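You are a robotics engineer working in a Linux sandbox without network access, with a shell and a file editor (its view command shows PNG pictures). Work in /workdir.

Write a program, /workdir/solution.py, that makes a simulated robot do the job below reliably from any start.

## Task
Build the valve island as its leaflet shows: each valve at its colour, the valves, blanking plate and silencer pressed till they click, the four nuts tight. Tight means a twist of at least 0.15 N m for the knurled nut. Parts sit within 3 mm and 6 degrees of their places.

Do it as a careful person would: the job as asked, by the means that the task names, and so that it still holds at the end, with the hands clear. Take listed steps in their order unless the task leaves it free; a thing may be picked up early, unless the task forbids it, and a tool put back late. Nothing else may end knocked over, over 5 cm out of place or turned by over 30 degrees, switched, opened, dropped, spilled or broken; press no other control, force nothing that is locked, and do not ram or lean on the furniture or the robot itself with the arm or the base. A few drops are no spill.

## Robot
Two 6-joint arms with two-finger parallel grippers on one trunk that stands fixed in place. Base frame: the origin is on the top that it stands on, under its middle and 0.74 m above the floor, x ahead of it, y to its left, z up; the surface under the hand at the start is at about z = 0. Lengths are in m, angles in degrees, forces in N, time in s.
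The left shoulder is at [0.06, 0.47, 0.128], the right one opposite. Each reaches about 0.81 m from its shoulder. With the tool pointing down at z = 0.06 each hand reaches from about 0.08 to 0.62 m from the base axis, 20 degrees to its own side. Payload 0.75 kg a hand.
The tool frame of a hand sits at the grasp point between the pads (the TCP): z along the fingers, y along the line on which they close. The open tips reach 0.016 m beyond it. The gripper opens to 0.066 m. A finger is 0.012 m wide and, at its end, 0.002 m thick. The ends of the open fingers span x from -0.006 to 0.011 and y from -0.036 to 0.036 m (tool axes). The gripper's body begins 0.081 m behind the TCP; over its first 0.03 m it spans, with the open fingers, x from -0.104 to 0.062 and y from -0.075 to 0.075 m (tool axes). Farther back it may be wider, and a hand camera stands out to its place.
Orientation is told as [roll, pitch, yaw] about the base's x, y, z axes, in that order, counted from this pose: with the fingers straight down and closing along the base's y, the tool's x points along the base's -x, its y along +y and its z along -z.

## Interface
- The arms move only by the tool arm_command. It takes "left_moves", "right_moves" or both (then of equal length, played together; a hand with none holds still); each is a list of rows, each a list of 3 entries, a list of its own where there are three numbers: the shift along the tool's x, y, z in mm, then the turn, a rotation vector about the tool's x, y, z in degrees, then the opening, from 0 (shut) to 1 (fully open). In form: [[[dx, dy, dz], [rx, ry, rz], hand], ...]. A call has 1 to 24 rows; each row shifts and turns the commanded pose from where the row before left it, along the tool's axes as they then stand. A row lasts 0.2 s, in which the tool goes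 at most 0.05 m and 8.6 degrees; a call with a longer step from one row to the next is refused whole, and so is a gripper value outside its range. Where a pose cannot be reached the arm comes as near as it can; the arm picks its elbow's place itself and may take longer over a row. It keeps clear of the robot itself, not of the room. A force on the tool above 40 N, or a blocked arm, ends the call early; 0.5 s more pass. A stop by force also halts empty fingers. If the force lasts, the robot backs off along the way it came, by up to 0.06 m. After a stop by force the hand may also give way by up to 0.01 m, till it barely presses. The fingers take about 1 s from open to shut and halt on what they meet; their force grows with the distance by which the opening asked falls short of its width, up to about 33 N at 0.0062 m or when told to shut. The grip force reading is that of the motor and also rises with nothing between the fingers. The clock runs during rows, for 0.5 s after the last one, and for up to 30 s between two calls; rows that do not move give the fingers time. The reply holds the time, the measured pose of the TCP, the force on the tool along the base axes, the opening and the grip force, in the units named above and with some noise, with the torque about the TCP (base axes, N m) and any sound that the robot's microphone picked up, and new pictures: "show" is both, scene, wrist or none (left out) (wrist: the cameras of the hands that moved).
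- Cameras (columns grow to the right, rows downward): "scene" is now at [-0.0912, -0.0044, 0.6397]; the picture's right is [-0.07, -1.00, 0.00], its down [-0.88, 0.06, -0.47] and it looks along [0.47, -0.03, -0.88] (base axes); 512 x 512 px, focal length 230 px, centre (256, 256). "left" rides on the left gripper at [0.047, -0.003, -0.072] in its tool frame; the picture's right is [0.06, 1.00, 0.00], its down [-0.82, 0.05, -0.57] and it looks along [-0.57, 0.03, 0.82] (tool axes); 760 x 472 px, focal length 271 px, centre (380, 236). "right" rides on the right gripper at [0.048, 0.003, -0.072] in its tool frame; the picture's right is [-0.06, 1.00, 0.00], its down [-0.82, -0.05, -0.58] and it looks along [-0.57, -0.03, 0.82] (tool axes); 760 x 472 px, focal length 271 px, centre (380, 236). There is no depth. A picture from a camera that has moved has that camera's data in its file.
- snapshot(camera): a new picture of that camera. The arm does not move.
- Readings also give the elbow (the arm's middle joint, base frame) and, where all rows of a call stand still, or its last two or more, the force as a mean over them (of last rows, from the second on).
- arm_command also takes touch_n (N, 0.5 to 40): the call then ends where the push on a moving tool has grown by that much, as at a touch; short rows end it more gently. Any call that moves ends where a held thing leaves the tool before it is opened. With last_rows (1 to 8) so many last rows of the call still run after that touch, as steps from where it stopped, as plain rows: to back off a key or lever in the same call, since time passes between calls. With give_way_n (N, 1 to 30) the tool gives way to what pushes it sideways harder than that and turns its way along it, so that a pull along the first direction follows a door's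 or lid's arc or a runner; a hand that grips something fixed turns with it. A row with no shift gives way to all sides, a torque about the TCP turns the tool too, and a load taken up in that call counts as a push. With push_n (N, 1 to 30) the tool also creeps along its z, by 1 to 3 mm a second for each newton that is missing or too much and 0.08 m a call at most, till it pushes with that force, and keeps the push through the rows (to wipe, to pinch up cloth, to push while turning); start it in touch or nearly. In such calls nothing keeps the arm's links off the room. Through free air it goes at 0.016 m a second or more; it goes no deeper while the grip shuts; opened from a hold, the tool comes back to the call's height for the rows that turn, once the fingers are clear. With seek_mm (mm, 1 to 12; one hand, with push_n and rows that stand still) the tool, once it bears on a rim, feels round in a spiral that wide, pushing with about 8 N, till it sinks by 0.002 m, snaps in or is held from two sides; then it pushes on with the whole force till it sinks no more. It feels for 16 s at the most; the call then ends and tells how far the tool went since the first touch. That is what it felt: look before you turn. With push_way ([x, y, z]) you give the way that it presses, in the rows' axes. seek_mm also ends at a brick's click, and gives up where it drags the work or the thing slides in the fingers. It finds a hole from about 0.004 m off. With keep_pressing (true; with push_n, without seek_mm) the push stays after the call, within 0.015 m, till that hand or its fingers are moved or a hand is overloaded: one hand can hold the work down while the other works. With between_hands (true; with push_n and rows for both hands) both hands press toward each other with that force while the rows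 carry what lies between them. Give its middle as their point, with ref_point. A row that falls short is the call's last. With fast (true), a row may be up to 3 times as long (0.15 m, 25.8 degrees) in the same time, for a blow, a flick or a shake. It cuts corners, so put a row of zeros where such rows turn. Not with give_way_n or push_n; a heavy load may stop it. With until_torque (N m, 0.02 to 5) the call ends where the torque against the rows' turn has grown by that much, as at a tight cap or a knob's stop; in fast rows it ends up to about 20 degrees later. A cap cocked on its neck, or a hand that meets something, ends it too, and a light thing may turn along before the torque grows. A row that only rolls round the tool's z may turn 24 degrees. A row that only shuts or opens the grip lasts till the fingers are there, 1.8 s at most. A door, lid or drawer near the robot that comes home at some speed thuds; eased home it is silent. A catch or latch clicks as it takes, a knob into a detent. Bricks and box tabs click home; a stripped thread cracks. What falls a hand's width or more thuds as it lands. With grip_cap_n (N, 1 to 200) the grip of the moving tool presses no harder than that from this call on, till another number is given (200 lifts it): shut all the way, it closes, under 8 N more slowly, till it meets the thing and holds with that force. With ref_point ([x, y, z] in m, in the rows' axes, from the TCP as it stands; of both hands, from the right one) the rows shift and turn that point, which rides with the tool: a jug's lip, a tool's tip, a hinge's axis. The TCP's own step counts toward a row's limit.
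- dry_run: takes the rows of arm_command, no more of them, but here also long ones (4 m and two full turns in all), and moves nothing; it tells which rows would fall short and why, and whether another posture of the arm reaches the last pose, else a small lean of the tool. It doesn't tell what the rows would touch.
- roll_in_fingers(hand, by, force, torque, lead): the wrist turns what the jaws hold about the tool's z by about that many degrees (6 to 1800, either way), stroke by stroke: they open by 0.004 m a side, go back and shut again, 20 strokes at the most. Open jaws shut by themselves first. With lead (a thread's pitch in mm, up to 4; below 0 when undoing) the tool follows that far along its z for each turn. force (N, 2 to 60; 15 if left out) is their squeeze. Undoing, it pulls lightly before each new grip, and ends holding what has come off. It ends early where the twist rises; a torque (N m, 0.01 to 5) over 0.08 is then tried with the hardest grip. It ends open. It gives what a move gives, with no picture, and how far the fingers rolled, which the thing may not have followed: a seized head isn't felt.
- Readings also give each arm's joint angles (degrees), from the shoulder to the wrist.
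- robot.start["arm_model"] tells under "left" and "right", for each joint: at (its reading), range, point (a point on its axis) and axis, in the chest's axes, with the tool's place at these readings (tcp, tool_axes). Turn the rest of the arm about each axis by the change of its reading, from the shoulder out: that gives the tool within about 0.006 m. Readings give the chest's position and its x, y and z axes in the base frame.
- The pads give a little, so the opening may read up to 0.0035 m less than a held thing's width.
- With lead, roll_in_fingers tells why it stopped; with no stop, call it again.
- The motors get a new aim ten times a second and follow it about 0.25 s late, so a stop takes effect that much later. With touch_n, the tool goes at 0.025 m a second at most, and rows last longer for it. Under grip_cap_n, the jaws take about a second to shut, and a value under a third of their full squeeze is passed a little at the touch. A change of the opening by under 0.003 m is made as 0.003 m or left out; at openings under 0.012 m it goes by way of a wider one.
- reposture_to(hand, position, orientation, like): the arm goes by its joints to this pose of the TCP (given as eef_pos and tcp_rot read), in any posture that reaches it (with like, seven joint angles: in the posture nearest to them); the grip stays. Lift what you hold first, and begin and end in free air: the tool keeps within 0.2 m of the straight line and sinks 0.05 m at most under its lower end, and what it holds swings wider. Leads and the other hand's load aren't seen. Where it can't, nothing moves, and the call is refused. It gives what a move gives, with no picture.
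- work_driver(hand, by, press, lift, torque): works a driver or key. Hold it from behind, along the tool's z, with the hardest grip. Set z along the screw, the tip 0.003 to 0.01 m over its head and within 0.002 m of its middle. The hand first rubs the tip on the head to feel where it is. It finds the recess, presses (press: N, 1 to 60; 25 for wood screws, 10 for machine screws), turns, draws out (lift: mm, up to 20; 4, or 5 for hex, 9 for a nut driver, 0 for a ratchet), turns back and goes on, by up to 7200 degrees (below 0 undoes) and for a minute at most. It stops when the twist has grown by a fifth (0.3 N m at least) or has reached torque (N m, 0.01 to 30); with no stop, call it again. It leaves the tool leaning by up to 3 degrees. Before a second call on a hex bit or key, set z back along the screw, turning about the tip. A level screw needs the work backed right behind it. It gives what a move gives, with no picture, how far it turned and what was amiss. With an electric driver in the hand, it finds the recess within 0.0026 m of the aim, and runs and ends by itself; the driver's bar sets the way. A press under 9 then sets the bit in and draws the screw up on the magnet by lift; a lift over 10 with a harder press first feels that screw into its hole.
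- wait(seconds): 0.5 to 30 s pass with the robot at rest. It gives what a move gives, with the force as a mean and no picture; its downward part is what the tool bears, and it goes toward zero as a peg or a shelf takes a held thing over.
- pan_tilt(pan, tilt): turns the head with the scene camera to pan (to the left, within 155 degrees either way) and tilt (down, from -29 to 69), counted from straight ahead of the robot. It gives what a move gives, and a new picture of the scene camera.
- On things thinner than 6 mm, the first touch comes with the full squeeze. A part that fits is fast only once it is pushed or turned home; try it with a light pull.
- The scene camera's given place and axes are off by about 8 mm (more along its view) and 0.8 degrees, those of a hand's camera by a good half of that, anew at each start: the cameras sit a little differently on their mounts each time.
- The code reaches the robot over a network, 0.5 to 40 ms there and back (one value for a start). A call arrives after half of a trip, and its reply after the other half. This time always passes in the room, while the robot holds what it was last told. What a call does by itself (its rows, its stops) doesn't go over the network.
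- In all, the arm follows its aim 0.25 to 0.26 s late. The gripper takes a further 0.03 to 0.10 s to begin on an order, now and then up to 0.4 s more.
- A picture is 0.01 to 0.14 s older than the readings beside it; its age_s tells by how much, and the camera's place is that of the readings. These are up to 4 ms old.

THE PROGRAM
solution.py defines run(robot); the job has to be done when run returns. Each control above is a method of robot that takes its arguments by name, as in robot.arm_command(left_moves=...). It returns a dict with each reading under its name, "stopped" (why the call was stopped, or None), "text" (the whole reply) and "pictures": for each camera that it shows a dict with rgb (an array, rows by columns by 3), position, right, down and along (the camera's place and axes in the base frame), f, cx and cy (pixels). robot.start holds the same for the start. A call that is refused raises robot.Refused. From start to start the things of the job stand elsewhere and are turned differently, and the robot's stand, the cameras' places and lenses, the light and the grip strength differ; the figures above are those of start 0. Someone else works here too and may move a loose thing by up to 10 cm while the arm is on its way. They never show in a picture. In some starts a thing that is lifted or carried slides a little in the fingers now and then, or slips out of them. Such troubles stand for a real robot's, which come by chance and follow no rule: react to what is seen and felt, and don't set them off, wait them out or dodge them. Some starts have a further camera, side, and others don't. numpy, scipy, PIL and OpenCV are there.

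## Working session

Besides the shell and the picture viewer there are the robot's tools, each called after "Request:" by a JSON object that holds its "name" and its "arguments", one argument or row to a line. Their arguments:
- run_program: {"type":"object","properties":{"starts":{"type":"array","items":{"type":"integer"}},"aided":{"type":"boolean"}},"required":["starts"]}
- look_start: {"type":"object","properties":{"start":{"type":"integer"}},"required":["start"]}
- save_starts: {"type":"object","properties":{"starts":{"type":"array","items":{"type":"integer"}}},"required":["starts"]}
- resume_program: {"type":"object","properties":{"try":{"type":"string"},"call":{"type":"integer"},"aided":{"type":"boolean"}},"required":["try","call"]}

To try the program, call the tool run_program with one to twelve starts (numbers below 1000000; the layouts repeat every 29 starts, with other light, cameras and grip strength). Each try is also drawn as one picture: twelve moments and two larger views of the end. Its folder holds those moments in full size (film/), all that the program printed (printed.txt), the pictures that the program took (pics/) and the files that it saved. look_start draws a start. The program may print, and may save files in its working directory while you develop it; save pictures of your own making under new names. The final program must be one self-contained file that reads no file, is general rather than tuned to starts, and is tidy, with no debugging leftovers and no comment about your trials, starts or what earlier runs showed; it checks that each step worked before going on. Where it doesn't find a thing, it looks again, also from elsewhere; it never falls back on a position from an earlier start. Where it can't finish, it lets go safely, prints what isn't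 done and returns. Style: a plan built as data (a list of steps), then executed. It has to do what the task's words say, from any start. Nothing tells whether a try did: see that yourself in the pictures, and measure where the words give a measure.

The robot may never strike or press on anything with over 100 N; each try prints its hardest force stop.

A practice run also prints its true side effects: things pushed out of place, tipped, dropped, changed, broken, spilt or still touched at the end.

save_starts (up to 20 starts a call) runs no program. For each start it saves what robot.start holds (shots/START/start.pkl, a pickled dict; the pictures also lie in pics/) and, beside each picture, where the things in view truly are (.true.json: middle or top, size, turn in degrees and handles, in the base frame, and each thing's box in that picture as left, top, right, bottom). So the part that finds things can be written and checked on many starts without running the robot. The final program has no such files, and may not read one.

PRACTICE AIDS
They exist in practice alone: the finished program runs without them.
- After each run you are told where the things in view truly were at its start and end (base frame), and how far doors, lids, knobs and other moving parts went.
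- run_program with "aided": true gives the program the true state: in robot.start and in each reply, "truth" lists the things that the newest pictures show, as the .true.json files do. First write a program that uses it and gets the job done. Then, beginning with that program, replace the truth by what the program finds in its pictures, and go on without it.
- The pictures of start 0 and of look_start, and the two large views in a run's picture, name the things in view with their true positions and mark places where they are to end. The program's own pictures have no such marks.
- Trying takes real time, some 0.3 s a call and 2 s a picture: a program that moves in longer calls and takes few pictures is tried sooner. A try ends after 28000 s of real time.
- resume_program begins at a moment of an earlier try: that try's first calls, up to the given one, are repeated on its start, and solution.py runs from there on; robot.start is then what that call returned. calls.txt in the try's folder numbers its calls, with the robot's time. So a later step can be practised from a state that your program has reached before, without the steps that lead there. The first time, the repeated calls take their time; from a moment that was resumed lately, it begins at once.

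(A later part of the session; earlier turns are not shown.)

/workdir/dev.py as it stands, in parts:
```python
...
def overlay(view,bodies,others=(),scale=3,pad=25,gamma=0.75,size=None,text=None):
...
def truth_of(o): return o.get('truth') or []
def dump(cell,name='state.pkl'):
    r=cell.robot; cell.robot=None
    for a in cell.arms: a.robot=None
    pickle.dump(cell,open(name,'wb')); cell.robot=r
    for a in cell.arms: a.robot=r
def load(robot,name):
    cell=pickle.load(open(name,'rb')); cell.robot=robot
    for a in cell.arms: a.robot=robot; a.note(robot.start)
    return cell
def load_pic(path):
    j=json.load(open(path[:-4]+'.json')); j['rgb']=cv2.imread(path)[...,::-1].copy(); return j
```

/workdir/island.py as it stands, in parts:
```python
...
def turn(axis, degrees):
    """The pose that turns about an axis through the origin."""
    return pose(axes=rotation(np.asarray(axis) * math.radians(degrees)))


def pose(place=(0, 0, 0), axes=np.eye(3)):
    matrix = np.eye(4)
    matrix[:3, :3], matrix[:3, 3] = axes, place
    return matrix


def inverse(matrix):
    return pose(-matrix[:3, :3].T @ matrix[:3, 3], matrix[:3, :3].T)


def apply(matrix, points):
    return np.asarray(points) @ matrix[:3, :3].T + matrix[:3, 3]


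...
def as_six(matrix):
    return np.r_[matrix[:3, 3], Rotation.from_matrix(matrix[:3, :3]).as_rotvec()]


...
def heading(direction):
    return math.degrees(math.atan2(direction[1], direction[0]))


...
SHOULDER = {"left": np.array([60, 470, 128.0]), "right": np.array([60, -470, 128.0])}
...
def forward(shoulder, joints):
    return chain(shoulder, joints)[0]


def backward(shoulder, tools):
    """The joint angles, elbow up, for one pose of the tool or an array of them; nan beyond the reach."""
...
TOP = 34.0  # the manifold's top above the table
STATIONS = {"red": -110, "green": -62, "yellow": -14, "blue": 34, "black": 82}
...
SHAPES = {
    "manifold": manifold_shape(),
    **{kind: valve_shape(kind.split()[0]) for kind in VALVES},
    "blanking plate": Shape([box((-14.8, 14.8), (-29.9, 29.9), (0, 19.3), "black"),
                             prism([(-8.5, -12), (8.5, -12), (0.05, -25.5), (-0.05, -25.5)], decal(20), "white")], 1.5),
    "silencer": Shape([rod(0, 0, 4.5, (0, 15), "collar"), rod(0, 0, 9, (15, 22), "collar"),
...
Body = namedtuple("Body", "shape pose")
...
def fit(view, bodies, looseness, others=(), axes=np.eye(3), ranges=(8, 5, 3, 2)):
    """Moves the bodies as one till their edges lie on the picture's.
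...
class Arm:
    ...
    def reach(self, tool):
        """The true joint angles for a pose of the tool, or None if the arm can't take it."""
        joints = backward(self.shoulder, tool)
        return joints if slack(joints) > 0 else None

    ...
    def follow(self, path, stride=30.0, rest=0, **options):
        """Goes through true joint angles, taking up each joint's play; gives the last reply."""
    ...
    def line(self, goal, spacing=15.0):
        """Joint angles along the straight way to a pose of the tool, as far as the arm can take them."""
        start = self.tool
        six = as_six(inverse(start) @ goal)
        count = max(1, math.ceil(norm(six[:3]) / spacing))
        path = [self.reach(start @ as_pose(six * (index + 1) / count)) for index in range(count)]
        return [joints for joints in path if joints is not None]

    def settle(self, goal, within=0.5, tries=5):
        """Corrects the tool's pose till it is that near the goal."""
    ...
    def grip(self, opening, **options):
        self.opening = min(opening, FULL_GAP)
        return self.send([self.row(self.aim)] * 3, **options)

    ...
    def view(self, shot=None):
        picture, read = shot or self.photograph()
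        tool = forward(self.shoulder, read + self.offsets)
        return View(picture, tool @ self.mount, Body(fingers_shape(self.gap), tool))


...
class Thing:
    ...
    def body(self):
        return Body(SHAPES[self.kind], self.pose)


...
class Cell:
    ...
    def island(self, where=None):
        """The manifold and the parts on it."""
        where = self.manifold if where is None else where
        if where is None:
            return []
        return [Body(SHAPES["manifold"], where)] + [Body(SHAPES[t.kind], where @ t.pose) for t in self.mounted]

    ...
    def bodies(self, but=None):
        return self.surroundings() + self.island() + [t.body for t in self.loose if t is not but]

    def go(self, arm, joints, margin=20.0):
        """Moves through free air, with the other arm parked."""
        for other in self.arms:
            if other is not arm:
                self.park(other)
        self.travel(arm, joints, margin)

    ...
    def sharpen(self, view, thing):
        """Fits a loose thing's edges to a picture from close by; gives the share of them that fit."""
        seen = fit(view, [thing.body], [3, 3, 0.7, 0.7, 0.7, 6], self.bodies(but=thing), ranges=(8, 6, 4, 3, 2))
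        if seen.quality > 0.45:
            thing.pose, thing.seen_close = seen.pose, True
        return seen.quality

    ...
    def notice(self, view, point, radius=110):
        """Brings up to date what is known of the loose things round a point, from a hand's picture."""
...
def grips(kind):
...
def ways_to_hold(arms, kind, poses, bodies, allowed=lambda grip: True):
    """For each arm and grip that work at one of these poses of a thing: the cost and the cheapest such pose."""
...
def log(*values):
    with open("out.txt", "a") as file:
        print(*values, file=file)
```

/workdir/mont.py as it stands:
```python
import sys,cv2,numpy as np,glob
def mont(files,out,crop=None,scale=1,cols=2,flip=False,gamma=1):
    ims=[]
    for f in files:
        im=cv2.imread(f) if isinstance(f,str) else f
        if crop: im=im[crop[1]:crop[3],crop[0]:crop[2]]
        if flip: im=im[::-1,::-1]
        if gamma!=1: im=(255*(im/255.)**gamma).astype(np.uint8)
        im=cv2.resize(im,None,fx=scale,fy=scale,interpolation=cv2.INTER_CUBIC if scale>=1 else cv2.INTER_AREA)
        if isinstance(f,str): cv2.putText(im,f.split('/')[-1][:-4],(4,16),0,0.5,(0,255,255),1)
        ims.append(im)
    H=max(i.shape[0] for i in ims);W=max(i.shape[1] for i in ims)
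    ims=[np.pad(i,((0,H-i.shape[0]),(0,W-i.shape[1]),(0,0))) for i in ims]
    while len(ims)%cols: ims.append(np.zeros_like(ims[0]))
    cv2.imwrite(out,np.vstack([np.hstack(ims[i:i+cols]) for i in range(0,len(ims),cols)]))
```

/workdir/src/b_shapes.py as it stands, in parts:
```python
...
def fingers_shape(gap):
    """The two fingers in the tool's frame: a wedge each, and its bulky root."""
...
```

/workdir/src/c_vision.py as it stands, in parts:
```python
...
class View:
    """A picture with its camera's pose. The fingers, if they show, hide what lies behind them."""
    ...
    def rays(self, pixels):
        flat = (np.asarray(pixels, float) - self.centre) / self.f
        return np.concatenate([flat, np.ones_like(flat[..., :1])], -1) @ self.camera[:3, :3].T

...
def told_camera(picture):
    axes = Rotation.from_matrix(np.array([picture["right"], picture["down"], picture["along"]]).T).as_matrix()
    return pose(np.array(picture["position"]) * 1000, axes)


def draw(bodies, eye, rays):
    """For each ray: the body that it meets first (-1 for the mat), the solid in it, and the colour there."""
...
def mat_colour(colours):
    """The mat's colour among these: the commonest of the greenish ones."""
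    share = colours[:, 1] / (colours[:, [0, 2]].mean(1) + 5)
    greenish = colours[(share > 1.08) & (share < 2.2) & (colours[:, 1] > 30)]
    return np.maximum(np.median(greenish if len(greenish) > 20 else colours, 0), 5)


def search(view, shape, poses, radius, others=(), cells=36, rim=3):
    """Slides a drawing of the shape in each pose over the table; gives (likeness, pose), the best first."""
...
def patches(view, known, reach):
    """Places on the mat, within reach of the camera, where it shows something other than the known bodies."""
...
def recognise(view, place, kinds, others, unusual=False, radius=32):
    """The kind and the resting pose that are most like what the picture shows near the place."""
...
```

```bash
cd /workdir && cat src/g_grips.py src/z_log.py dev.py solution.py build.sh
```

```text
# ---------------------------------------------------------------- choosing grips

PAD = np.array([2.2, 0, 11.5])  # the middle of the fingertips in the tool's frame
# For each kind: where the fingertips may hold it, the direction in which they close, its width there,
# and what that hold costs beside the best.
HOLDS = {
    **{kind: [((0, 0, 22), X, 30, 0), ((0, STEM_Y, 48), Y, 9, 3), ((0, 0, 20), Y, 60, 6)] for kind in VALVES},
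    "blanking plate": [((0, 0, 11), X, 30, 0), ((0, 0, 10), Z, 20, 3), ((0, 0, 10), Y, 60, 6)],
    "coil": [((0, 0, 16), X, 28, 0), ((0, 6, 15), Y, 40, 3), ((0, -8, 14), Z, 28, 4)],
    "silencer": [((0, 0, 36), X, 18, 0)],
    "nut": [((0, 0, 9.5), X, 23, 0)],
}
Grip = namedtuple("Grip", "pose width cost")  # the pose is the tool's, in the thing's frame
Way = namedtuple("Way", "cost arm grip start end")  # start and end are poses of the thing


@functools.cache
def grips(kind):
    result = []
    for point, closing, width, cost in HOLDS[kind]:
        first = np.roll(closing, 1)
        for y, degrees in itertools.product((closing, -closing), range(0, 360, 15)):
            z = apply(turn(closing, degrees), first)
            axes = np.array([np.cross(y, z), y, z]).T
            result.append(Grip(pose(point - axes @ PAD, axes), width, cost))
    return result


def equivalents(kind, where):
    """The poses that can't be told from this one."""
    if kind not in ROUND:
        return [where]
    if abs(where[2, 2]) > 0.9:
        return [where @ turn(Z, yaw) for yaw in range(0, 360, 20)]
    x = unit(np.cross(Z, where[:3, 2]))
    return [pose(where[:3, 3], np.array([x, np.cross(where[:3, 2], x), where[:3, 2]]).T)]


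def strain(arm, tools, lift=25.0):
    """What it costs the arm to take each of these poses and one a little higher: inf where it can't."""
    lean = np.degrees(np.arccos(np.clip(-tools[..., 2, 2], -1, 1)))
    room = np.minimum(slack(backward(arm.shoulder, tools)), slack(backward(arm.shoulder, pose(Z * lift) @ tools)))
    usable = (room > 0) & (lean < 68) & (np.abs(tools[..., 2, 1]) < 0.25)
    return np.where(usable, (lean / 25) ** 2 + lean / 15 + np.maximum(12 - room, 0) / 4, np.inf)


def room_for(arm, tool, opening, bodies):
    """How near the hand comes to anything at this pose and on its last stretch to it."""
    joints = [backward(arm.shoulder, tool @ pose(-Z * back)) for back in (0, 15, 35)]
    balls = [arm_balls(arm, q, opening) for q in joints if not np.isnan(q).any()]
    return clearance(np.vstack(balls), bodies, table=1.0) if balls else -1


def best_opening(arm, tool, width, bodies):
    """The widest opening up to 12 mm a side that keeps clear of the bodies, or None."""
    for spare, needed in ((24, 4), (16, 3), (10, 2), (6, 1.5)):
        opening = min(width + spare, FULL_GAP)
        if room_for(arm, tool, opening, bodies) > needed:
            return opening
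    return None


def ways_to_hold(arms, kind, poses, bodies, allowed=lambda grip: True):
    """For each arm and grip that work at one of these poses of a thing: the cost and the cheapest such pose."""
    ways, options = {}, grips(kind)
    tools = np.array(poses)[:, None] @ np.array([grip.pose for grip in options])
    for arm in arms:
        costs = strain(arm, tools)
        for number, grip in enumerate(options):
            for index in np.argsort(costs[:, number])[:8] if allowed(grip) else ():
                if np.isinf(costs[index, number]):
                    break
                opening = best_opening(arm, tools[index, number], grip.width, bodies)
                if opening:
                    tight = (min(grip.width + 24, FULL_GAP) - opening) / 12
                    ways[arm, number] = costs[index, number] + grip.cost + tight, poses[index]
                    break
    return ways


def free_spots(kind, bodies):
    """Places in front of the robot where the thing can be put down with room round it."""
    spots = np.array([(x, y, 10.0) for x in range(70, 460, 25) for y in range(-350, 351, 25)])
    distance = np.min([shape.clearance(apply(inverse(where), spots)) for shape, where in bodies], 0)
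    need = norm(SHAPES[kind].size[:2]) / 2 + 12
    return spots[distance > need] * [1, 1, 0], np.maximum(need + 30 - distance[distance > need], 0) / 15


def stopover(kind, starts, ends, ups, toward, bodies):
    """The cheapest way to put the thing down with one of these sides up, where one of the ends can take it."""
    options = grips(kind)
    spots, cramped = free_spots(kind, bodies)
    rests = np.array([turn(Z, yaw) @ resting(kind, up) for up in ups for yaw in range(0, 360, 20)])
    poses = np.array([pose(spot) for spot in spots])[:, None] @ rests
    begin = next(iter(starts.values()))[1][:3, 3]
    detour = (norm(spots - begin) + 0.7 * norm(spots - toward)) / 150 + cramped

    def cheapest(ways, variants):
        keys = sorted(ways, key=lambda key: ways[key][0])
        keys = [(arm, number, variant) for arm, number in keys for variant in variants
                if -(rests @ variant @ options[number].pose)[:, 2, 2].min() > 0.35][:24]
        costs = [strain(arm, poses @ (variant @ options[number].pose)) + ways[arm, number][0]
                 for arm, number, variant in keys]
        return keys, np.array(costs).reshape(len(keys), *poses.shape[:2])

    def first_clear(keys, costs, where):
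        for index in np.argsort(costs)[:6]:
            arm, number, variant = keys[index]
            if np.isfinite(costs[index]) and room_for(arm, where @ variant @ options[number].pose,
                                                      min(options[number].width + 16, FULL_GAP), bodies) > 3:
                return index
        return None

    put_keys, put = cheapest(starts, [np.eye(4)])
    take_keys, take = cheapest(ends, [np.eye(4)])
    if not put_keys or (ends and not take_keys):
        return None
    total = put.min(0) + (take.min(0) if ends else 0) + detour[:, None]
    for flat in np.argsort(total, None)[:600]:
        i, j = np.unravel_index(flat, total.shape)
        if np.isinf(total[i, j]):
            break
        index = first_clear(put_keys, put[:, i, j], poses[i, j])
        if index is not None and (not ends or first_clear(take_keys, take[:, i, j], poses[i, j]) is not None):
            arm, number, _ = put_keys[index]
            return Way(total[i, j], arm, options[number], starts[arm, number][1], poses[i, j])
    return None


def log(*values):
    with open("out.txt", "a") as file:
        print(*values, file=file)
import os; os.environ['OMP_NUM_THREADS']='1'; os.environ['OPENBLAS_NUM_THREADS']='1'
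import pickle,json,glob,sys,time
import island as I
from island import *
from mont import mont
np.set_printoptions(linewidth=200,suppress=True,precision=2)
def overlay(view,bodies,others=(),scale=3,pad=25,gamma=0.75,size=None,text=None):
    pts,tan,ch=visible_edges(view,list(bodies)+list(others)+view.hiding,len(bodies))
    px=view.pixels(pts); H,W=view.rgb.shape[:2]
    allp=px if len(px) else view.pixels(apply(bodies[0].pose,bodies[0].shape.middle))[None]
    lo=np.clip(allp.min(0)-pad,0,[W-20,H-20]).astype(int); hi=np.clip(allp.max(0)+pad,lo+20,[W,H]).astype(int)
    im=(255*(view.rgb[lo[1]:hi[1],lo[0]:hi[0],::-1]/255.)**gamma).astype(np.uint8)
    if size: scale=min(size[0]/im.shape[1],size[1]/im.shape[0])
    im=cv2.resize(im,None,fx=scale,fy=scale,interpolation=cv2.INTER_CUBIC)
    for p in px: cv2.circle(im,tuple(np.round(((p-lo+0.5)*scale-0.5)*4).astype(int)),5,(255,0,255),-1,cv2.LINE_AA,2)
    if text: cv2.putText(im,text,(2,12),0,0.45,(0,255,255),1)
    return im
def read_tool(o,h): return pose(np.array(o[h+'_eef_pos'])*1000,Rotation.from_euler('xyz',o[h+'_tcp_rot'],degrees=True).as_matrix()@FINGERS_DOWN)
def read_q(o,h): return np.radians(np.delete(o[h+'_joint angles'],2))*JOINT_SIGNS[h]
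def truth_of(o): return o.get('truth') or []
def dump(cell,name='state.pkl'):
    r=cell.robot; cell.robot=None
    for a in cell.arms: a.robot=None
    pickle.dump(cell,open(name,'wb')); cell.robot=r
    for a in cell.arms: a.robot=r
def load(robot,name):
    cell=pickle.load(open(name,'rb')); cell.robot=robot
    for a in cell.arms: a.robot=robot; a.note(robot.start)
    return cell
def load_pic(path):
    j=json.load(open(path[:-4]+'.json')); j['rgb']=cv2.imread(path)[...,::-1].copy(); return j
import sys; sys.path.insert(0,'/workdir')
from dev import *
def run(robot):
    t=time.process_time()
    c=Cell(robot); v=c.overview(); c.find_manifold(v); c.find_leaflet(v)
    c.measure_arms(); v=c.overview(); c.correct_head(v); c.find_leaflet(v); c.survey(v); log('cpu',time.process_time()-t)
    dump(c)
cd /workdir; cat src/*.py > island.py
```

```bash
cd /workdir && ls runs && ls runs/010_start23 runs/010_start23/pics | head -60 && cat runs/010_start23/out.txt && cat runs/010_start23/calls.txt | tail -8
```

```text
003_start2
004_start2
005_start2
006_start13
006_start17
006_start25
007_start13
008_start0
008_start23
009_start0
009_start23
010_start23
runs/010_start23:
calls.txt
film
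film.png
out.txt
pics
printed.txt
solution.py
state.pkl

runs/010_start23/pics:
000_left.json
000_left.png
000_right.json
000_right.png
000_scene.json
000_scene.png
004_scene.json
004_scene.png
007_left.json
007_left.png
011_left.json
011_left.png
013_left.json
013_left.png
016_left.json
016_left.png
018_left.json
018_left.png
021_left.json
021_left.png
023_left.json
023_left.png
026_left.json
026_left.png
028_left.json
028_left.png
031_left.json
031_left.png
037_right.json
037_right.png
041_right.json
041_right.png
043_right.json
043_right.png
047_right.json
047_right.png
050_right.json
050_right.png
052_right.json
052_right.png
055_right.json
055_right.png
057_right.json
057_right.png
060_right.json
060_right.png
062_right.json
062_right.png
066_scene.json
gauge left [-69.  19.  71.  -0.  82.  -4.] 0.9 261
gauge left [ -69.   30.   66.  -19.   60. -148.] 0.97 380
gauge left [ -68.   38.   36.   -2.  108. -140.] 0.98 197
gauge left [-79.  12.  92.  16.  55. -83.] 0.96 319
gauge left [-58.  -1. 112. -25.  42. -77.] 0.98 189
gauge left [-66.  49.  22.  -7. 112.   2.] 0.97 245
gauge left [-73.  -9. 115.   8.  43.  40.] 0.91 305
gauge left [-48.  32.  62. -34.  91. 149.] 0.95 303
gauge left [-77.  44.  26.   6. 107. 160.] 0.98 313
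gauge left [-80.  16.  84.  12.  57. 169.] 0.97 281
gauge right [53.  4. 93. 15. 87. -6.] 0.99 371
gauge right [  54.   11.   85.   17.   86. -163.] 0.96 238
gauge right [  86.  -23.  129.  -20.   65. -140.] 0.98 192
gauge right [ 76.  42.  35. -10. 117. -78.] 0.97 334
gauge right [ 60. -29. 129.   9.  54. -31.] 0.97 300
gauge right [ 83.   8.  92. -17.  81.  80.] 0.9 336
gauge right [ 59.  20.  67.  11. 100. 107.] 0.98 280
gauge right [110. -20. 128. -35.  78. 132.] 0.85 297
gauge right [ 63. -12. 118.   7.  57. 136.] 0.96 220
gauge right [ 83.  40.  45. -19. 110. 161.] 0.93 314
misses [2.6 1.6 1.6 2.1 1.9 1.4 1.8 1.5 2.2 1.7 1.8 2.8 2.2 7.7 2.4 2.1 1.6 1.7 1.7 3.1] [(array([ 0.3 ,  0.38,  0.46, -0.15, -1.33, -0.2 ]), array([ 51.1,  -5.4, -73.2])), (array([-1.94, -0.3 , -0.1 ,  6.73, -0.99,  0.02]), array([ 50. ,   0.6, -72.7]))]
   identify [ 92. 246.   0.] yellow valve 0.8 1.0 0
   identify [298. 298.   0.] red valve 0.89 1.0 0
   identify [340.  54.   0.] green valve 0.74 1.0 0
   identify [ 382. -398.    0.] holder 0.88 1.0 0
   identify [ 466. -314.    0.] blanking plate 0.86 1.0 0
   identify [ 296. -350.    0.] coil 0.87 1.0 0
   identify [ 406. -160.    0.] coil 0.85 1.0 0
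   identify [ 342. -270.    0.] coil 0.86 1.0 0
   identify [  62. -172.    0.] coil 0.87 1.0 0
   identify [ 424. -480.    0.] silencer 0.89 1.0 0
   identify [502. 274.   0.] nut 0.87 1.0 0
   identify [298. 408.   0.] nut 0.82 1.0 0
   identify [ 24. -90.   0.] blanking plate 0.44 0.75 0
   identify [378. 198.   0.] nut 0.85 1.0 0
   identify [346. 142.   0.] nut 0.88 1.0 0
   identify [  72. -316.    0.] coil 0.36 1.0 0
   identify [596. 222.   0.] silencer 0.31 1.0 0
   identify [-6. 90.  0.] blanking plate 0.54 1.0 0
   identify [240. 534.   0.] silencer 0.65 0.94 0
   identify [192. 266.   0.] blue valve 0.82 1.0 0
   identify [  24. -122.    0.] coil 0.21 0.94 0
   identify [  38. -214.    0.] green valve 0.2 0.98 0
   identify [560. 530.   0.] silencer 0.66 1.0 0
   identify [198. 484.   0.] silencer 0.35 1.0 0
cpu 32.052405106
44 100.8 s snapshot
45 105.4 s arm_command
46 105.4 s snapshot
47 108.9 s arm_command
48 108.9 s snapshot
49 116.1 s arm_command
50 116.8 s arm_command
51 116.8 s snapshot
```

Request:
{"name": "look_start", "arguments": {
  "start": 23
}}

```text
time_s: 0.0
left_eef_pos: [0.2873, 0.2067, 0.2859]
left_tcp_rot: [0.5, 0.5, -0.2]
left_ft_force: [-0.2, -0.7, 0.2]
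left_moment: [-0.01, 0.01, 0.02]
left_finger_gap: 0.0659
left_gripper_force: 0.1
left_joint angles: [49.1, -0.8, 0.0, 79.8, 0.1, 101.7, 48.9]
left_elbow: [0.096, 0.428, 0.429]
right_eef_pos: [0.3516, -0.0389, 0.2236]
right_tcp_rot: [-0.8, 0.4, 0.1]
right_ft_force: [1.2, 1.6, 0.9]
right_moment: [-0.01, 0.02, 0.0]
right_finger_gap: 0.0659
right_gripper_force: 0.0
right_joint angles: [56.0, 42.2, 0.0, 25.7, -0.1, 113.0, 55.7]
right_elbow: [0.197, -0.2659, 0.31]
chest position: [-0.0001, -0.0, 0.128]
chest axes: [[1.0, -0.0002, 0.0], [0.0002, 1.0, 0.0], [0.0, 0.0, 1.0]]
head pan, tilt: [-1.2, 65.3]
pictures: runs/011_start23/pics/000_scene.png, runs/011_start23/pics/000_right.png, runs/011_start23/pics/000_left.png
```

View /workdir/runs/011_start23/pics/000_scene.png

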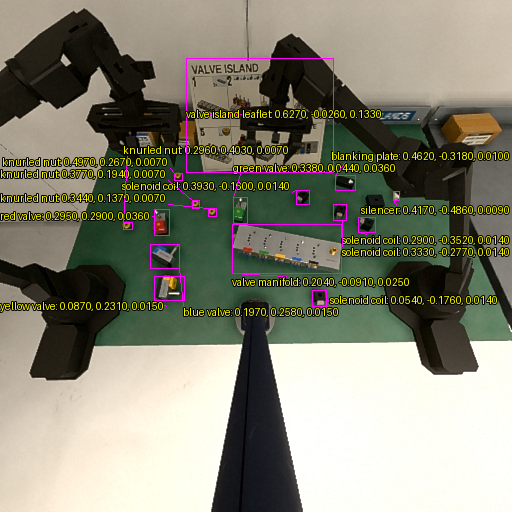

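View /workdir/runs/010_start23/film.png

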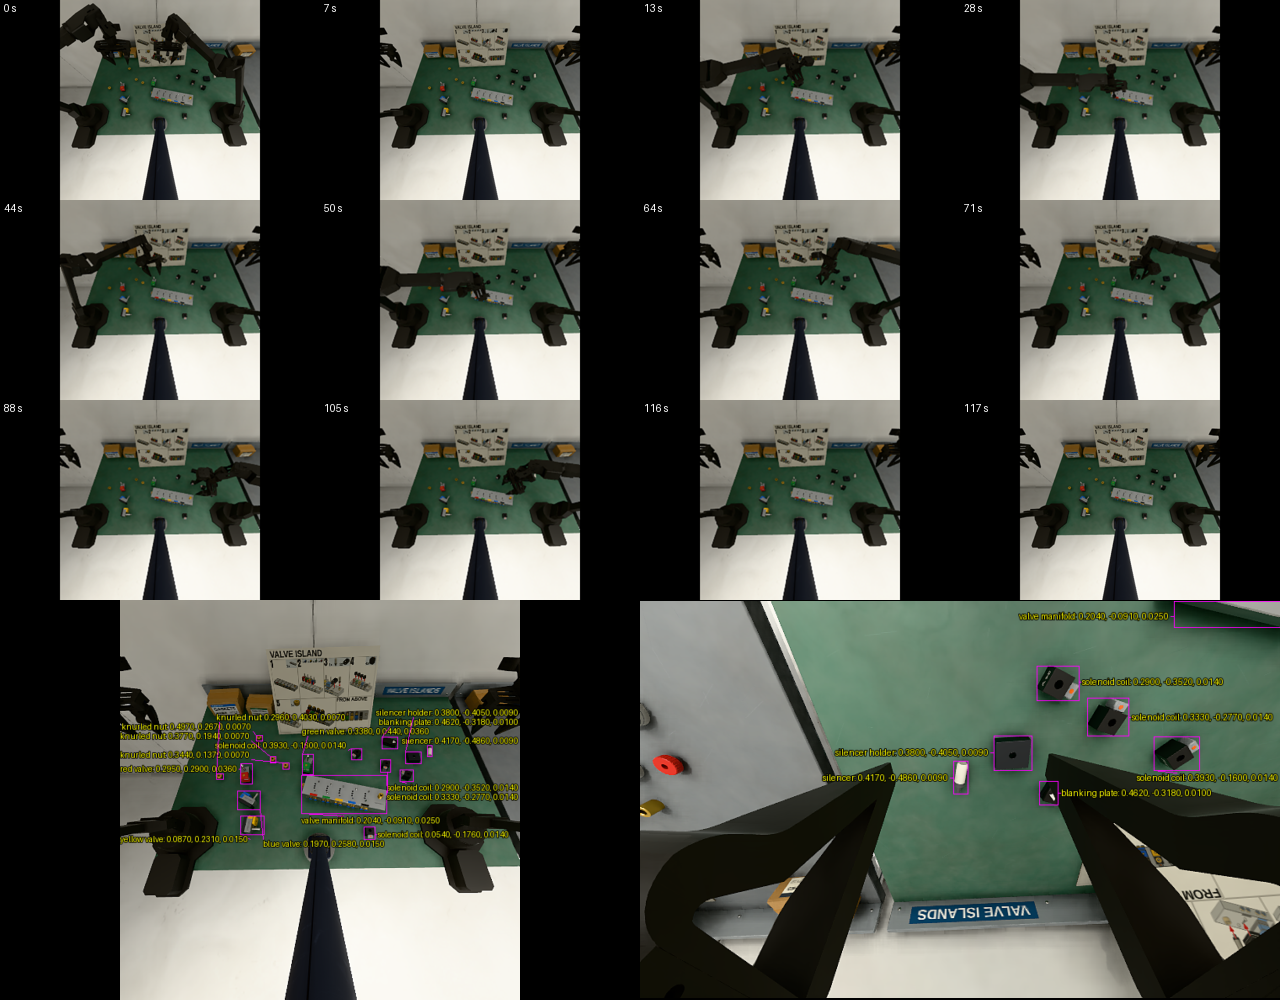

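```bash
cd /workdir && cat > solution.py <<'EOF'
import sys; sys.path.insert(0,'/workdir')
from dev import *
def say(tag,r,arm=None):
    t=r['text']; keep=[l for l in t.split('\n') if not any(l.startswith(k) for k in ('left_','right_','chest','head','truth','pictures'))]
    log(tag,' | '.join(keep)[:400], '' if arm is None else (arm.tool[:3,3].round(1),arm.force,round(arm.gap,1)))
def run(robot):
    c=load(robot,'/workdir/runs/010_start23/state.pkl')
    c.loose=[t for t in c.loose if t.likeness>0.7]
    kind='green valve'; th=[t for t in c.loose if t.kind==kind][0]
    seat=pose([STATIONS['green'],0,TOP])
    t0=time.process_time()
    a=ways_to_hold(c.arms,kind,[th.pose],c.bodies(but=th)); b=ways_to_hold(c.arms,kind,[c.manifold@seat],c.bodies(but=th))
    both=sorted([k for k in a if k in b],key=lambda k:a[k][0]+b[k][0])
    log('ways',len(a),len(b),[(k[0].side,k[1],round(a[k][0]+b[k][0],1)) for k in both[:5]],time.process_time()-t0)
    arm,n=both[0]; grip=grips(kind)[n]
    c.go(arm,arm.reach(th.pose@grip.pose@pose(-Z*70)))
    v=arm.view(); c.notice(v,th.middle)
    th=[t for t in c.loose if t.kind==kind][0]
    ims=[overlay(v,[th.body],size=(400,400))]
    log('valve',th.middle,heading(th.pose[:3,0]),th.seen_close)
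    tool=th.pose@grip.pose
    arm.opening=54
    arm.follow(arm.line(tool@pose(-Z*20)),stride=20,rest=1)
    v=arm.view(); p0=th.pose; q=c.sharpen(v,th); log('again',q,as_six(inverse(p0)@th.pose)); ims.append(overlay(v,[th.body],size=(400,400)))
    tool=th.pose@grip.pose
    arm.follow(arm.line(tool),stride=10,rest=1); log('miss',as_six(inverse(tool)@arm.tool))
    log(arm.settle(tool,1.0,3),as_six(inverse(tool)@arm.tool))
    r=arm.grip(0); say('grip',r,arm)
    c.loose.remove(th); c.held=Thing(kind,inverse(arm.tool)@th.pose)
    r=arm.follow(arm.line(pose(Z*40)@arm.tool),stride=15,rest=1); say('lift',r,arm)
    v=arm.view(); tool=v.hiding[0].pose
    f=fit(v,[Body(SHAPES[kind],tool@c.held.pose)],[3,3,3,3,5,3],c.bodies(),ranges=(14,10,7,5,3,2))
    log('held',f.quality,f.count,as_six(inverse(tool@c.held.pose)@f.pose)); c.held.pose=inverse(tool)@f.pose
    ims.append(overlay(v,[Body(SHAPES[kind],f.pose)],size=(400,400)))
    goal=pose(Z*25)@c.manifold@seat@inverse(c.held.pose)
    c.go(arm,arm.reach(goal))
    v=arm.view(); tool=v.hiding[0].pose
    f=fit(v,[Body(SHAPES[kind],tool@c.held.pose)],[3,3,3,3,5,3],c.bodies(),ranges=(8,5,3,2))
    log('held',f.quality,f.count,as_six(inverse(tool@c.held.pose)@f.pose)); c.held.pose=inverse(tool)@f.pose
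    g=fit(v,c.island(),[3,3,3,1,1,1],[Body(SHAPES[kind],f.pose)],ranges=(10,7,5,3,2))
    log('island',g.quality,g.count,as_six(inverse(c.manifold@seat)@g.pose@seat),'rel',as_six(inverse(g.pose@seat)@f.pose))
    cv2.imwrite('o.png',overlay(v,[Body(SHAPES[kind],f.pose),Body(SHAPES['manifold'],g.pose)],scale=1.6))
    cv2.imwrite('m.png',np.hstack([cv2.copyMakeBorder(i,0,400-i.shape[0],0,0,0) for i in ims]))
    dump(c)
EOF
sh build.sh
```

```text
(no output)
```

Request:
{"name": "resume_program", "arguments": {
  "try": "010_start23",
  "call": 51,
  "aided": true
}}

```text
start 23: the program crashed; ended at 125 s after 3 calls; force stops 0; side effects: none; picture: runs/012_start23/film.png
truly, at the start (base frame, m): valve manifold middle [0.204, -0.091, 0.025], turned -103.0 degrees; solenoid coil middle [0.393, -0.16, 0.014], turned 45.0 degrees; solenoid coil middle [0.29, -0.352, 0.014], turned -27.0 degrees; solenoid coil middle [0.333, -0.277, 0.014], turned 70.0 degrees; solenoid coil middle [0.054, -0.176, 0.014], turned 89.0 degrees; red valve middle [0.295, 0.29, 0.036], turned -83.0 degrees; knurled nut middle [0.344, 0.137, 0.007], turned -50.0 degrees; green valve middle [0.338, 0.044, 0.036], turned -105.0 degrees; knurled nut middle [0.377, 0.194, 0.007], turned 81.0 degrees; yellow valve middle [0.087, 0.231, 0.015], turned 129.0 degrees; knurled nut middle [0.497, 0.267, 0.007], turned 114.0 degrees; blue valve middle [0.197, 0.258, 0.015], turned -166.0 degrees; knurled nut middle [0.296, 0.403, 0.007], turned 147.0 degrees; silencer middle [0.417, -0.486, 0.009], turned 167.0 degrees; blanking plate middle [0.462, -0.318, 0.01], turned -22.0 degrees; valve island leaflet middle [0.627, -0.026, 0.133], turned -87.0 degrees
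truly, at the end (base frame, m): valve manifold middle [0.204, -0.091, 0.025], turned -103.0 degrees; solenoid coil middle [0.393, -0.16, 0.014], turned 45.0 degrees; solenoid coil middle [0.29, -0.352, 0.014], turned -27.0 degrees; solenoid coil middle [0.333, -0.277, 0.014], turned 70.0 degrees; solenoid coil middle [0.054, -0.176, 0.014], turned 89.0 degrees; red valve middle [0.295, 0.29, 0.036], turned -83.0 degrees; knurled nut middle [0.344, 0.137, 0.007], turned -50.0 degrees; green valve middle [0.338, 0.044, 0.036], turned -105.0 degrees; knurled nut middle [0.377, 0.194, 0.007], turned 81.0 degrees; yellow valve middle [0.087, 0.231, 0.015], turned 129.0 degrees; knurled nut middle [0.497, 0.267, 0.007], turned 114.0 degrees; blue valve middle [0.197, 0.258, 0.015], turned -166.0 degrees; knurled nut middle [0.296, 0.403, 0.007], turned 147.0 degrees; silencer middle [0.417, -0.486, 0.009], turned 167.0 degrees; blanking plate middle [0.462, -0.318, 0.01], turned -22.0 degrees; silencer holder middle [0.38, -0.405, 0.009], turned -90.0 degrees
Traceback (most recent call last):
  File "solution.py", line 18, in run
    th=[t for t in c.loose if t.kind==kind][0]
       ~~~~~~~~~~~~~~~~~~~~~~~~~~~~~~~~~~~~^^^
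IndexError: list index out of range
```

```bash
cd /workdir && cat runs/012_start23/out.txt; ls runs/012_start23/pics | tail -4
```

```text
ways 52 57 [('left', 18, np.float64(0.0)), ('left', 42, np.float64(0.0)), ('left', 17, np.float64(2.7)), ('left', 41, np.float64(2.7)), ('left', 19, np.float64(2.7))] 0.25074497399999995
   identify [322.  52.   0.] silencer 0.62 1.0 0.36
   identify [350. 136.   0.] nut 0.75 1.0 0.96
   identify [380.  50.   0.] coil 0.51 1.0 0.07
067_scene.json
067_scene.png
071_left.json
071_left.png
```

View /workdir/runs/012_start23/pics/071_left.png

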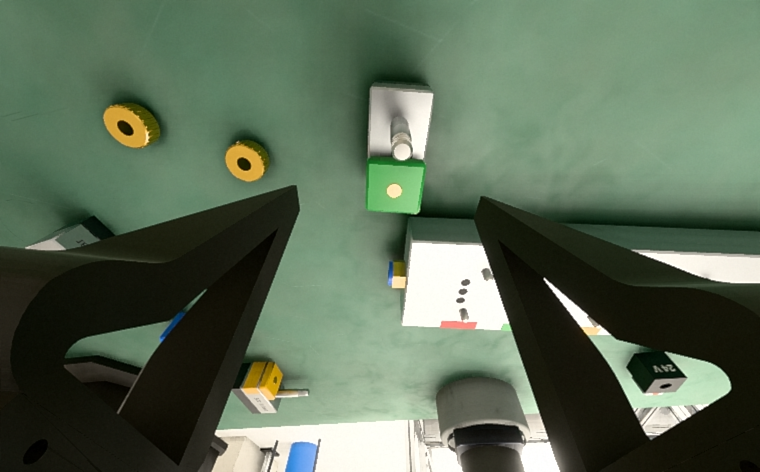

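```bash
cd /workdir && cat >> dev.py <<'EOF'
def offline(state):
    return pickle.load(open(state,'rb'))
def view_of(c,path,gap=66):
    p=load_pic(path); side=path[:-4].split('_')[-1]
    if side=='scene': return View(p,c.head_error@told_camera(p))
    arm=[a for a in c.arms if a.side==side][0]
    read=backward(SHOULDER[side],told_camera(p)@inverse(arm.told_mount))
    tool=forward(arm.shoulder,read+arm.offsets)
    return View(p,tool@arm.mount,Body(fingers_shape(gap),tool))
def render(view,bodies,step=2):
    H,W=view.rgb.shape[:2]; px=np.stack(np.meshgrid(np.arange(0,W,step),np.arange(0,H,step)),-1).astype(float)
    return draw(bodies,view.eye,view.rays(px.reshape(-1,2)))[2].reshape(px.shape[0],px.shape[1],3)[...,::-1].astype(np.uint8)
def tile(ims,cols=3,size=(400,400)):
    out=[]
    for im in ims:
        s=min(size[0]/im.shape[1],size[1]/im.shape[0]); im=cv2.resize(im,None,fx=s,fy=s,interpolation=cv2.INTER_AREA if s<1 else cv2.INTER_CUBIC)[:size[1],:size[0]]
        out.append(cv2.copyMakeBorder(im,0,size[1]-im.shape[0],0,size[0]-im.shape[1],0))
    while len(out)%cols: out.append(np.zeros_like(out[0]))
    return np.vstack([np.hstack(out[i:i+cols]) for i in range(0,len(out),cols)])
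EOF
cat > t27.py <<'EOF'
from dev import *
I.log=print
c=offline('runs/010_start23/state.pkl'); c.loose=[t for t in c.loose if t.likeness>0.7]
v=view_of(c,'runs/012_start23/pics/071_left.png')
th=[t for t in c.loose if t.kind=='green valve'][0]
print(th.middle,heading(th.pose[:3,0]),th.pose[:3,2])
others=c.bodies(but=th)
print(patches(v,others,300))
for pl in ([322,52,0],[340,50,0],[380,50,0]):
    m=recognise(v,np.array(pl,float),['green valve'],others); print(m.likeness,apply(m.pose,SHAPES[m.kind].middle),heading(m.pose[:3,0]),m.pose[:3,2])
cv2.imwrite('v/a.png',tile([v.rgb[...,::-1],render(v,c.bodies()+v.hiding)],2,(640,400)))
EOF
python3 t27.py
```

```text
[337.78  49.54  35.75] -105.00000000000001 [-0.  0.  1.]
[array([322.,  52.,   0.])]
0.5382065176963806 [342.08  47.54  35.75] -105.00000000000003 [-0.  0.  1.]
0.5457274913787842 [340.    47.77  35.75] -105.00000000000003 [-0.  0.  1.]
0.5411213040351868 [339.84  47.77  35.75] -105.00000000000003 [-0.  0.  1.]
```

View /workdir/v/a.png

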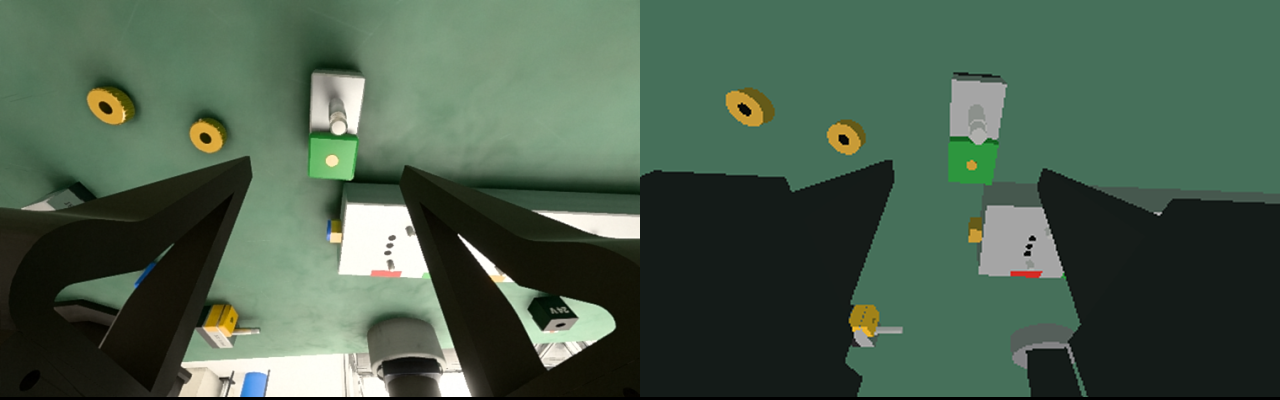

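```bash
cd /workdir && cat > t27.py <<'EOF'
from dev import *
I.log=print
c=offline('runs/010_start23/state.pkl'); c.loose=[t for t in c.loose if t.likeness>0.7]
v=view_of(c,'runs/012_start23/pics/071_left.png')
th=[t for t in c.loose if t.kind=='green valve'][0]
others=c.bodies(but=th)
orig=cv2.matchTemplate; grab=[]
def mt(a,b,m):
    if a.ndim==3: grab.append((a,b))
    return orig(a,b,m)
cv2.matchTemplate=mt
l,w=search(v,th.body.shape,[th.pose],8,others,cells=44,rim=5)[0]
a,b=grab[-1]
print(l,a.shape,b.shape)
cv2.imwrite('v/a.png',tile([np.clip(128+x[...,i]*110,0,255).astype(np.uint8) for x in (a,b) for i in range(3)],3,(300,300)))
print(v.rgb[100,420],v.rgb[200,380],v.rgb[100,300],v.rgb[100,460],mat_colour(v.rgb.reshape(-1,3).astype(np.float32)))
f=fit(v,[Body(th.body.shape,w)],[3,3,.7,.7,.7,6],others,ranges=(8,6,4,3,2)); print(f.quality,f.count,apply(f.pose,th.body.shape.middle),heading(f.pose[:3,0]))
EOF
python3 t27.py
```

```text
0.536773145198822 (53, 53, 3) (45, 45, 3)
[232 228 216] [113 189 111] [ 96 124  97] [116 143 116] [104. 131. 103.]
0.6868686868686869 136 [340.8   48.41  35.51] -104.67982696792036
```

View /workdir/v/a.png

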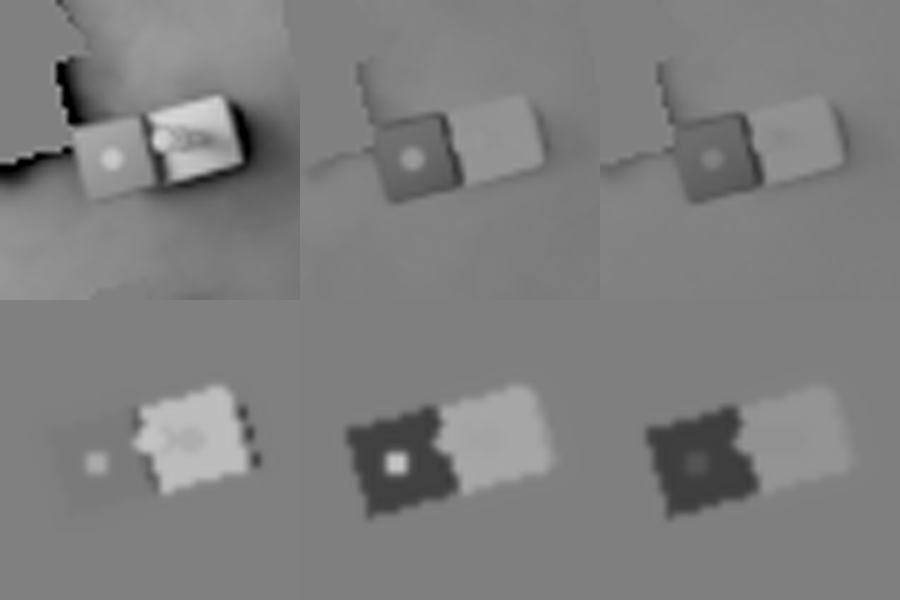

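```bash
cd /workdir && cat >> dev.py <<'EOF'
def say(tag,r,arm=None):
    t=r['text']; keep=[l for l in t.split('\n') if l.strip() and not any(l.startswith(k) for k in ('left_','right_','chest','head','truth','pictures'))]
    log(tag,' | '.join(keep)[:500], '' if arm is None else (arm.tool[:3,3].round(1),arm.force,round(arm.gap,1)))
def six(a,b):
    s=as_six(inverse(a)@b); return np.r_[s[:3],np.degrees(s[3:])].round(2)
def quick(c,v,th,r=14):
    about=pose(th.middle); poses=[about@turn(Z,y)@inverse(about)@th.pose for y in (0,-7,7,-14,14)]
    th.pose=search(v,th.body.shape,poses,r,c.bodies(but=th),cells=44,rim=5)[0][1]; return c.sharpen(v,th)
def tru(r,c,name):
    for t in truth_of(r):
        if name in t['name']: log('   truth',t['name'],{k:v for k,v in t.items() if k in('middle','turn','tilt','turn_deg','tilt_deg','turned')})
EOF
cat > solution.py <<'EOF'
import sys; sys.path.insert(0,'/workdir')
from dev import *
def run(robot):
    c=load(robot,'/workdir/runs/010_start23/state.pkl')
    c.loose=[t for t in c.loose if t.likeness>0.7]
    kind='green valve'; th=[t for t in c.loose if t.kind==kind][0]
    seat=pose([STATIONS['green'],0,TOP])
    a=ways_to_hold(c.arms,kind,[th.pose],c.bodies(but=th)); b=ways_to_hold(c.arms,kind,[c.manifold@seat],c.bodies(but=th))
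    both=sorted([k for k in a if k in b],key=lambda k:a[k][0]+b[k][0])
    arm,n=both[0]; grip=grips(kind)[n]
    c.go(arm,arm.reach(th.pose@grip.pose@pose(-Z*70)))
    v=arm.view(); log(quick(c,v,th))
    ims=[overlay(v,[th.body],size=(400,400))]
    log('valve',th.middle,heading(th.pose[:3,0]),th.seen_close)
    tool=th.pose@grip.pose
    arm.opening=54
    arm.follow(arm.line(tool@pose(-Z*20)),stride=20,rest=1)
    v=arm.view(); p0=th.pose; q=c.sharpen(v,th); log('again',q,six(p0,th.pose)); ims.append(overlay(v,[th.body],size=(400,400)))
    tool=th.pose@grip.pose
    arm.follow(arm.line(tool),stride=10,rest=1); log('miss',six(tool,arm.tool))
    log(arm.settle(tool,1.0,3),six(tool,arm.tool))
    r=arm.grip(0); say('grip',r,arm); log(r['truth'][:1])
    c.loose.remove(th); c.held=Thing(kind,inverse(arm.tool)@th.pose)
    r=arm.follow(arm.line(pose(Z*40)@arm.tool),stride=15,rest=1); say('lift',r,arm)
    v=arm.view(); tool=v.hiding[0].pose
    f=fit(v,[Body(SHAPES[kind],tool@c.held.pose)],[3,3,3,3,5,3],c.bodies(),ranges=(14,10,7,5,3,2))
    log('held',f.quality,f.count,six(tool@c.held.pose,f.pose)); c.held.pose=inverse(tool)@f.pose
    ims.append(overlay(v,[Body(SHAPES[kind],f.pose)],size=(400,400)))
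    goal=pose(Z*25)@c.manifold@seat@inverse(c.held.pose)
    c.go(arm,arm.reach(goal))
    v=arm.view(); tool=v.hiding[0].pose
    f=fit(v,[Body(SHAPES[kind],tool@c.held.pose)],[3,3,3,3,5,3],c.bodies(),ranges=(8,5,3,2))
    log('held',f.quality,f.count,six(tool@c.held.pose,f.pose)); c.held.pose=inverse(tool)@f.pose
    g=fit(v,c.island(),[3,3,3,1,1,1],[Body(SHAPES[kind],f.pose)],ranges=(10,7,5,3,2))
    log('island',g.quality,g.count,six(c.manifold@seat,g.pose@seat),'rel',six(g.pose@seat,f.pose))
    o=overlay(v,[Body(SHAPES[kind],f.pose),Body(SHAPES['manifold'],g.pose)],size=(1200,600))
    cv2.imwrite('m.png',np.vstack([tile(ims),tile([o],1,(1200,600))]))
    dump(c)
EOF
sh build.sh
```

```text
(no output)
```

Request:
{"name": "resume_program", "arguments": {
  "try": "010_start23",
  "call": 51,
  "aided": true
}}

```text
start 23: the program ran to its end; ended at 136 s after 14 calls; force stops 0; side effects: vi valve green is still touched; picture: runs/013_start23/film.png
truly, at the start (base frame, m): valve manifold middle [0.204, -0.091, 0.025], turned -103.0 degrees; solenoid coil middle [0.393, -0.16, 0.014], turned 45.0 degrees; solenoid coil middle [0.29, -0.352, 0.014], turned -27.0 degrees; solenoid coil middle [0.333, -0.277, 0.014], turned 70.0 degrees; solenoid coil middle [0.054, -0.176, 0.014], turned 89.0 degrees; red valve middle [0.295, 0.29, 0.036], turned -83.0 degrees; knurled nut middle [0.344, 0.137, 0.007], turned -50.0 degrees; green valve middle [0.338, 0.044, 0.036], turned -105.0 degrees; knurled nut middle [0.377, 0.194, 0.007], turned 81.0 degrees; yellow valve middle [0.087, 0.231, 0.015], turned 129.0 degrees; knurled nut middle [0.497, 0.267, 0.007], turned 114.0 degrees; blue valve middle [0.197, 0.258, 0.015], turned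 -166.0 degrees; knurled nut middle [0.296, 0.403, 0.007], turned 147.0 degrees; silencer middle [0.417, -0.486, 0.009], turned 167.0 degrees; blanking plate middle [0.462, -0.318, 0.01], turned -22.0 degrees; valve island leaflet middle [0.627, -0.026, 0.133], turned -87.0 degrees
truly, at the end (base frame, m): valve manifold middle [0.204, -0.091, 0.025], turned -103.0 degrees; solenoid coil middle [0.393, -0.16, 0.014], turned 45.0 degrees; solenoid coil middle [0.29, -0.352, 0.014], turned -27.0 degrees; solenoid coil middle [0.333, -0.277, 0.014], turned 70.0 degrees; solenoid coil middle [0.054, -0.176, 0.014], turned 89.0 degrees; red valve middle [0.295, 0.29, 0.036], turned -83.0 degrees; knurled nut middle [0.344, 0.137, 0.007], turned -50.0 degrees; green valve middle [0.216, -0.037, 0.104], turned -104.0 degrees; yellow valve middle [0.087, 0.231, 0.015], turned 129.0 degrees; knurled nut middle [0.497, 0.267, 0.007], turned 114.0 degrees; blue valve middle [0.197, 0.258, 0.015], turned -166.0 degrees; silencer middle [0.417, -0.486, 0.009], turned 167.0 degrees; blanking plate middle [0.462, -0.318, 0.01], turned -22.0 degrees; silencer holder middle [0.38, -0.405, 0.009], turned -90.0 degrees; valve island leaflet middle [0.627, -0.026, 0.133], turned -87.0 degrees
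```

```bash
cd /workdir && cat runs/013_start23/out.txt; tail -3 runs/013_start23/calls.txt
```

```text
0.5778894472361809
valve [340.67  48.51  35.4 ] -104.18628045030239 True
again 0.597457627118644 [ 0.24 -0.57 -0.26 -1.23 -0.12 -0.65]
miss [-0.68 -1.26  7.76  0.4  -0.4  -0.19]
False [-0.15 -0.54  1.65  0.3  -0.09  0.11]
grip time_s: 131.8 | left joints allow a turn about the tool's z of: [30.0, -310.0] (array([337.8,  49.2,  31.5]), array([  7.9, -11.1,   1.1]), 29.3)
[{'name': 'valve manifold', 'centre': [0.204, -0.091, 0.025], 'size': [0.319, 0.09, 0.05], 'yaw': -103.0, 'tilt': 0, 'foot_top_z': [0.0, 0.05]}]
lift time_s: 133.1 | left joints allow a turn about the tool's z of: [30.0, -310.0] (array([338.4,  48.9,  67.7]), array([ 4.2, -7.1, -7.6]), 29.3)
held 0.7166666666666667 129 [ 0.81 -0.4  -0.41 -0.34 -1.38  0.16]
held 0.7077922077922078 109 [-0.05 -0.13 -0.13 -0.14  0.07  0.05]
island 0.7348993288590604 219 [ 1.11 -0.36 -0.28 -0.84 -0.16  0.2 ] rel [ 1.97 -2.34 34.48  1.77  0.18 -0.62]
63 133.1 s snapshot
64 135.8 s arm_command
65 135.8 s snapshot
```

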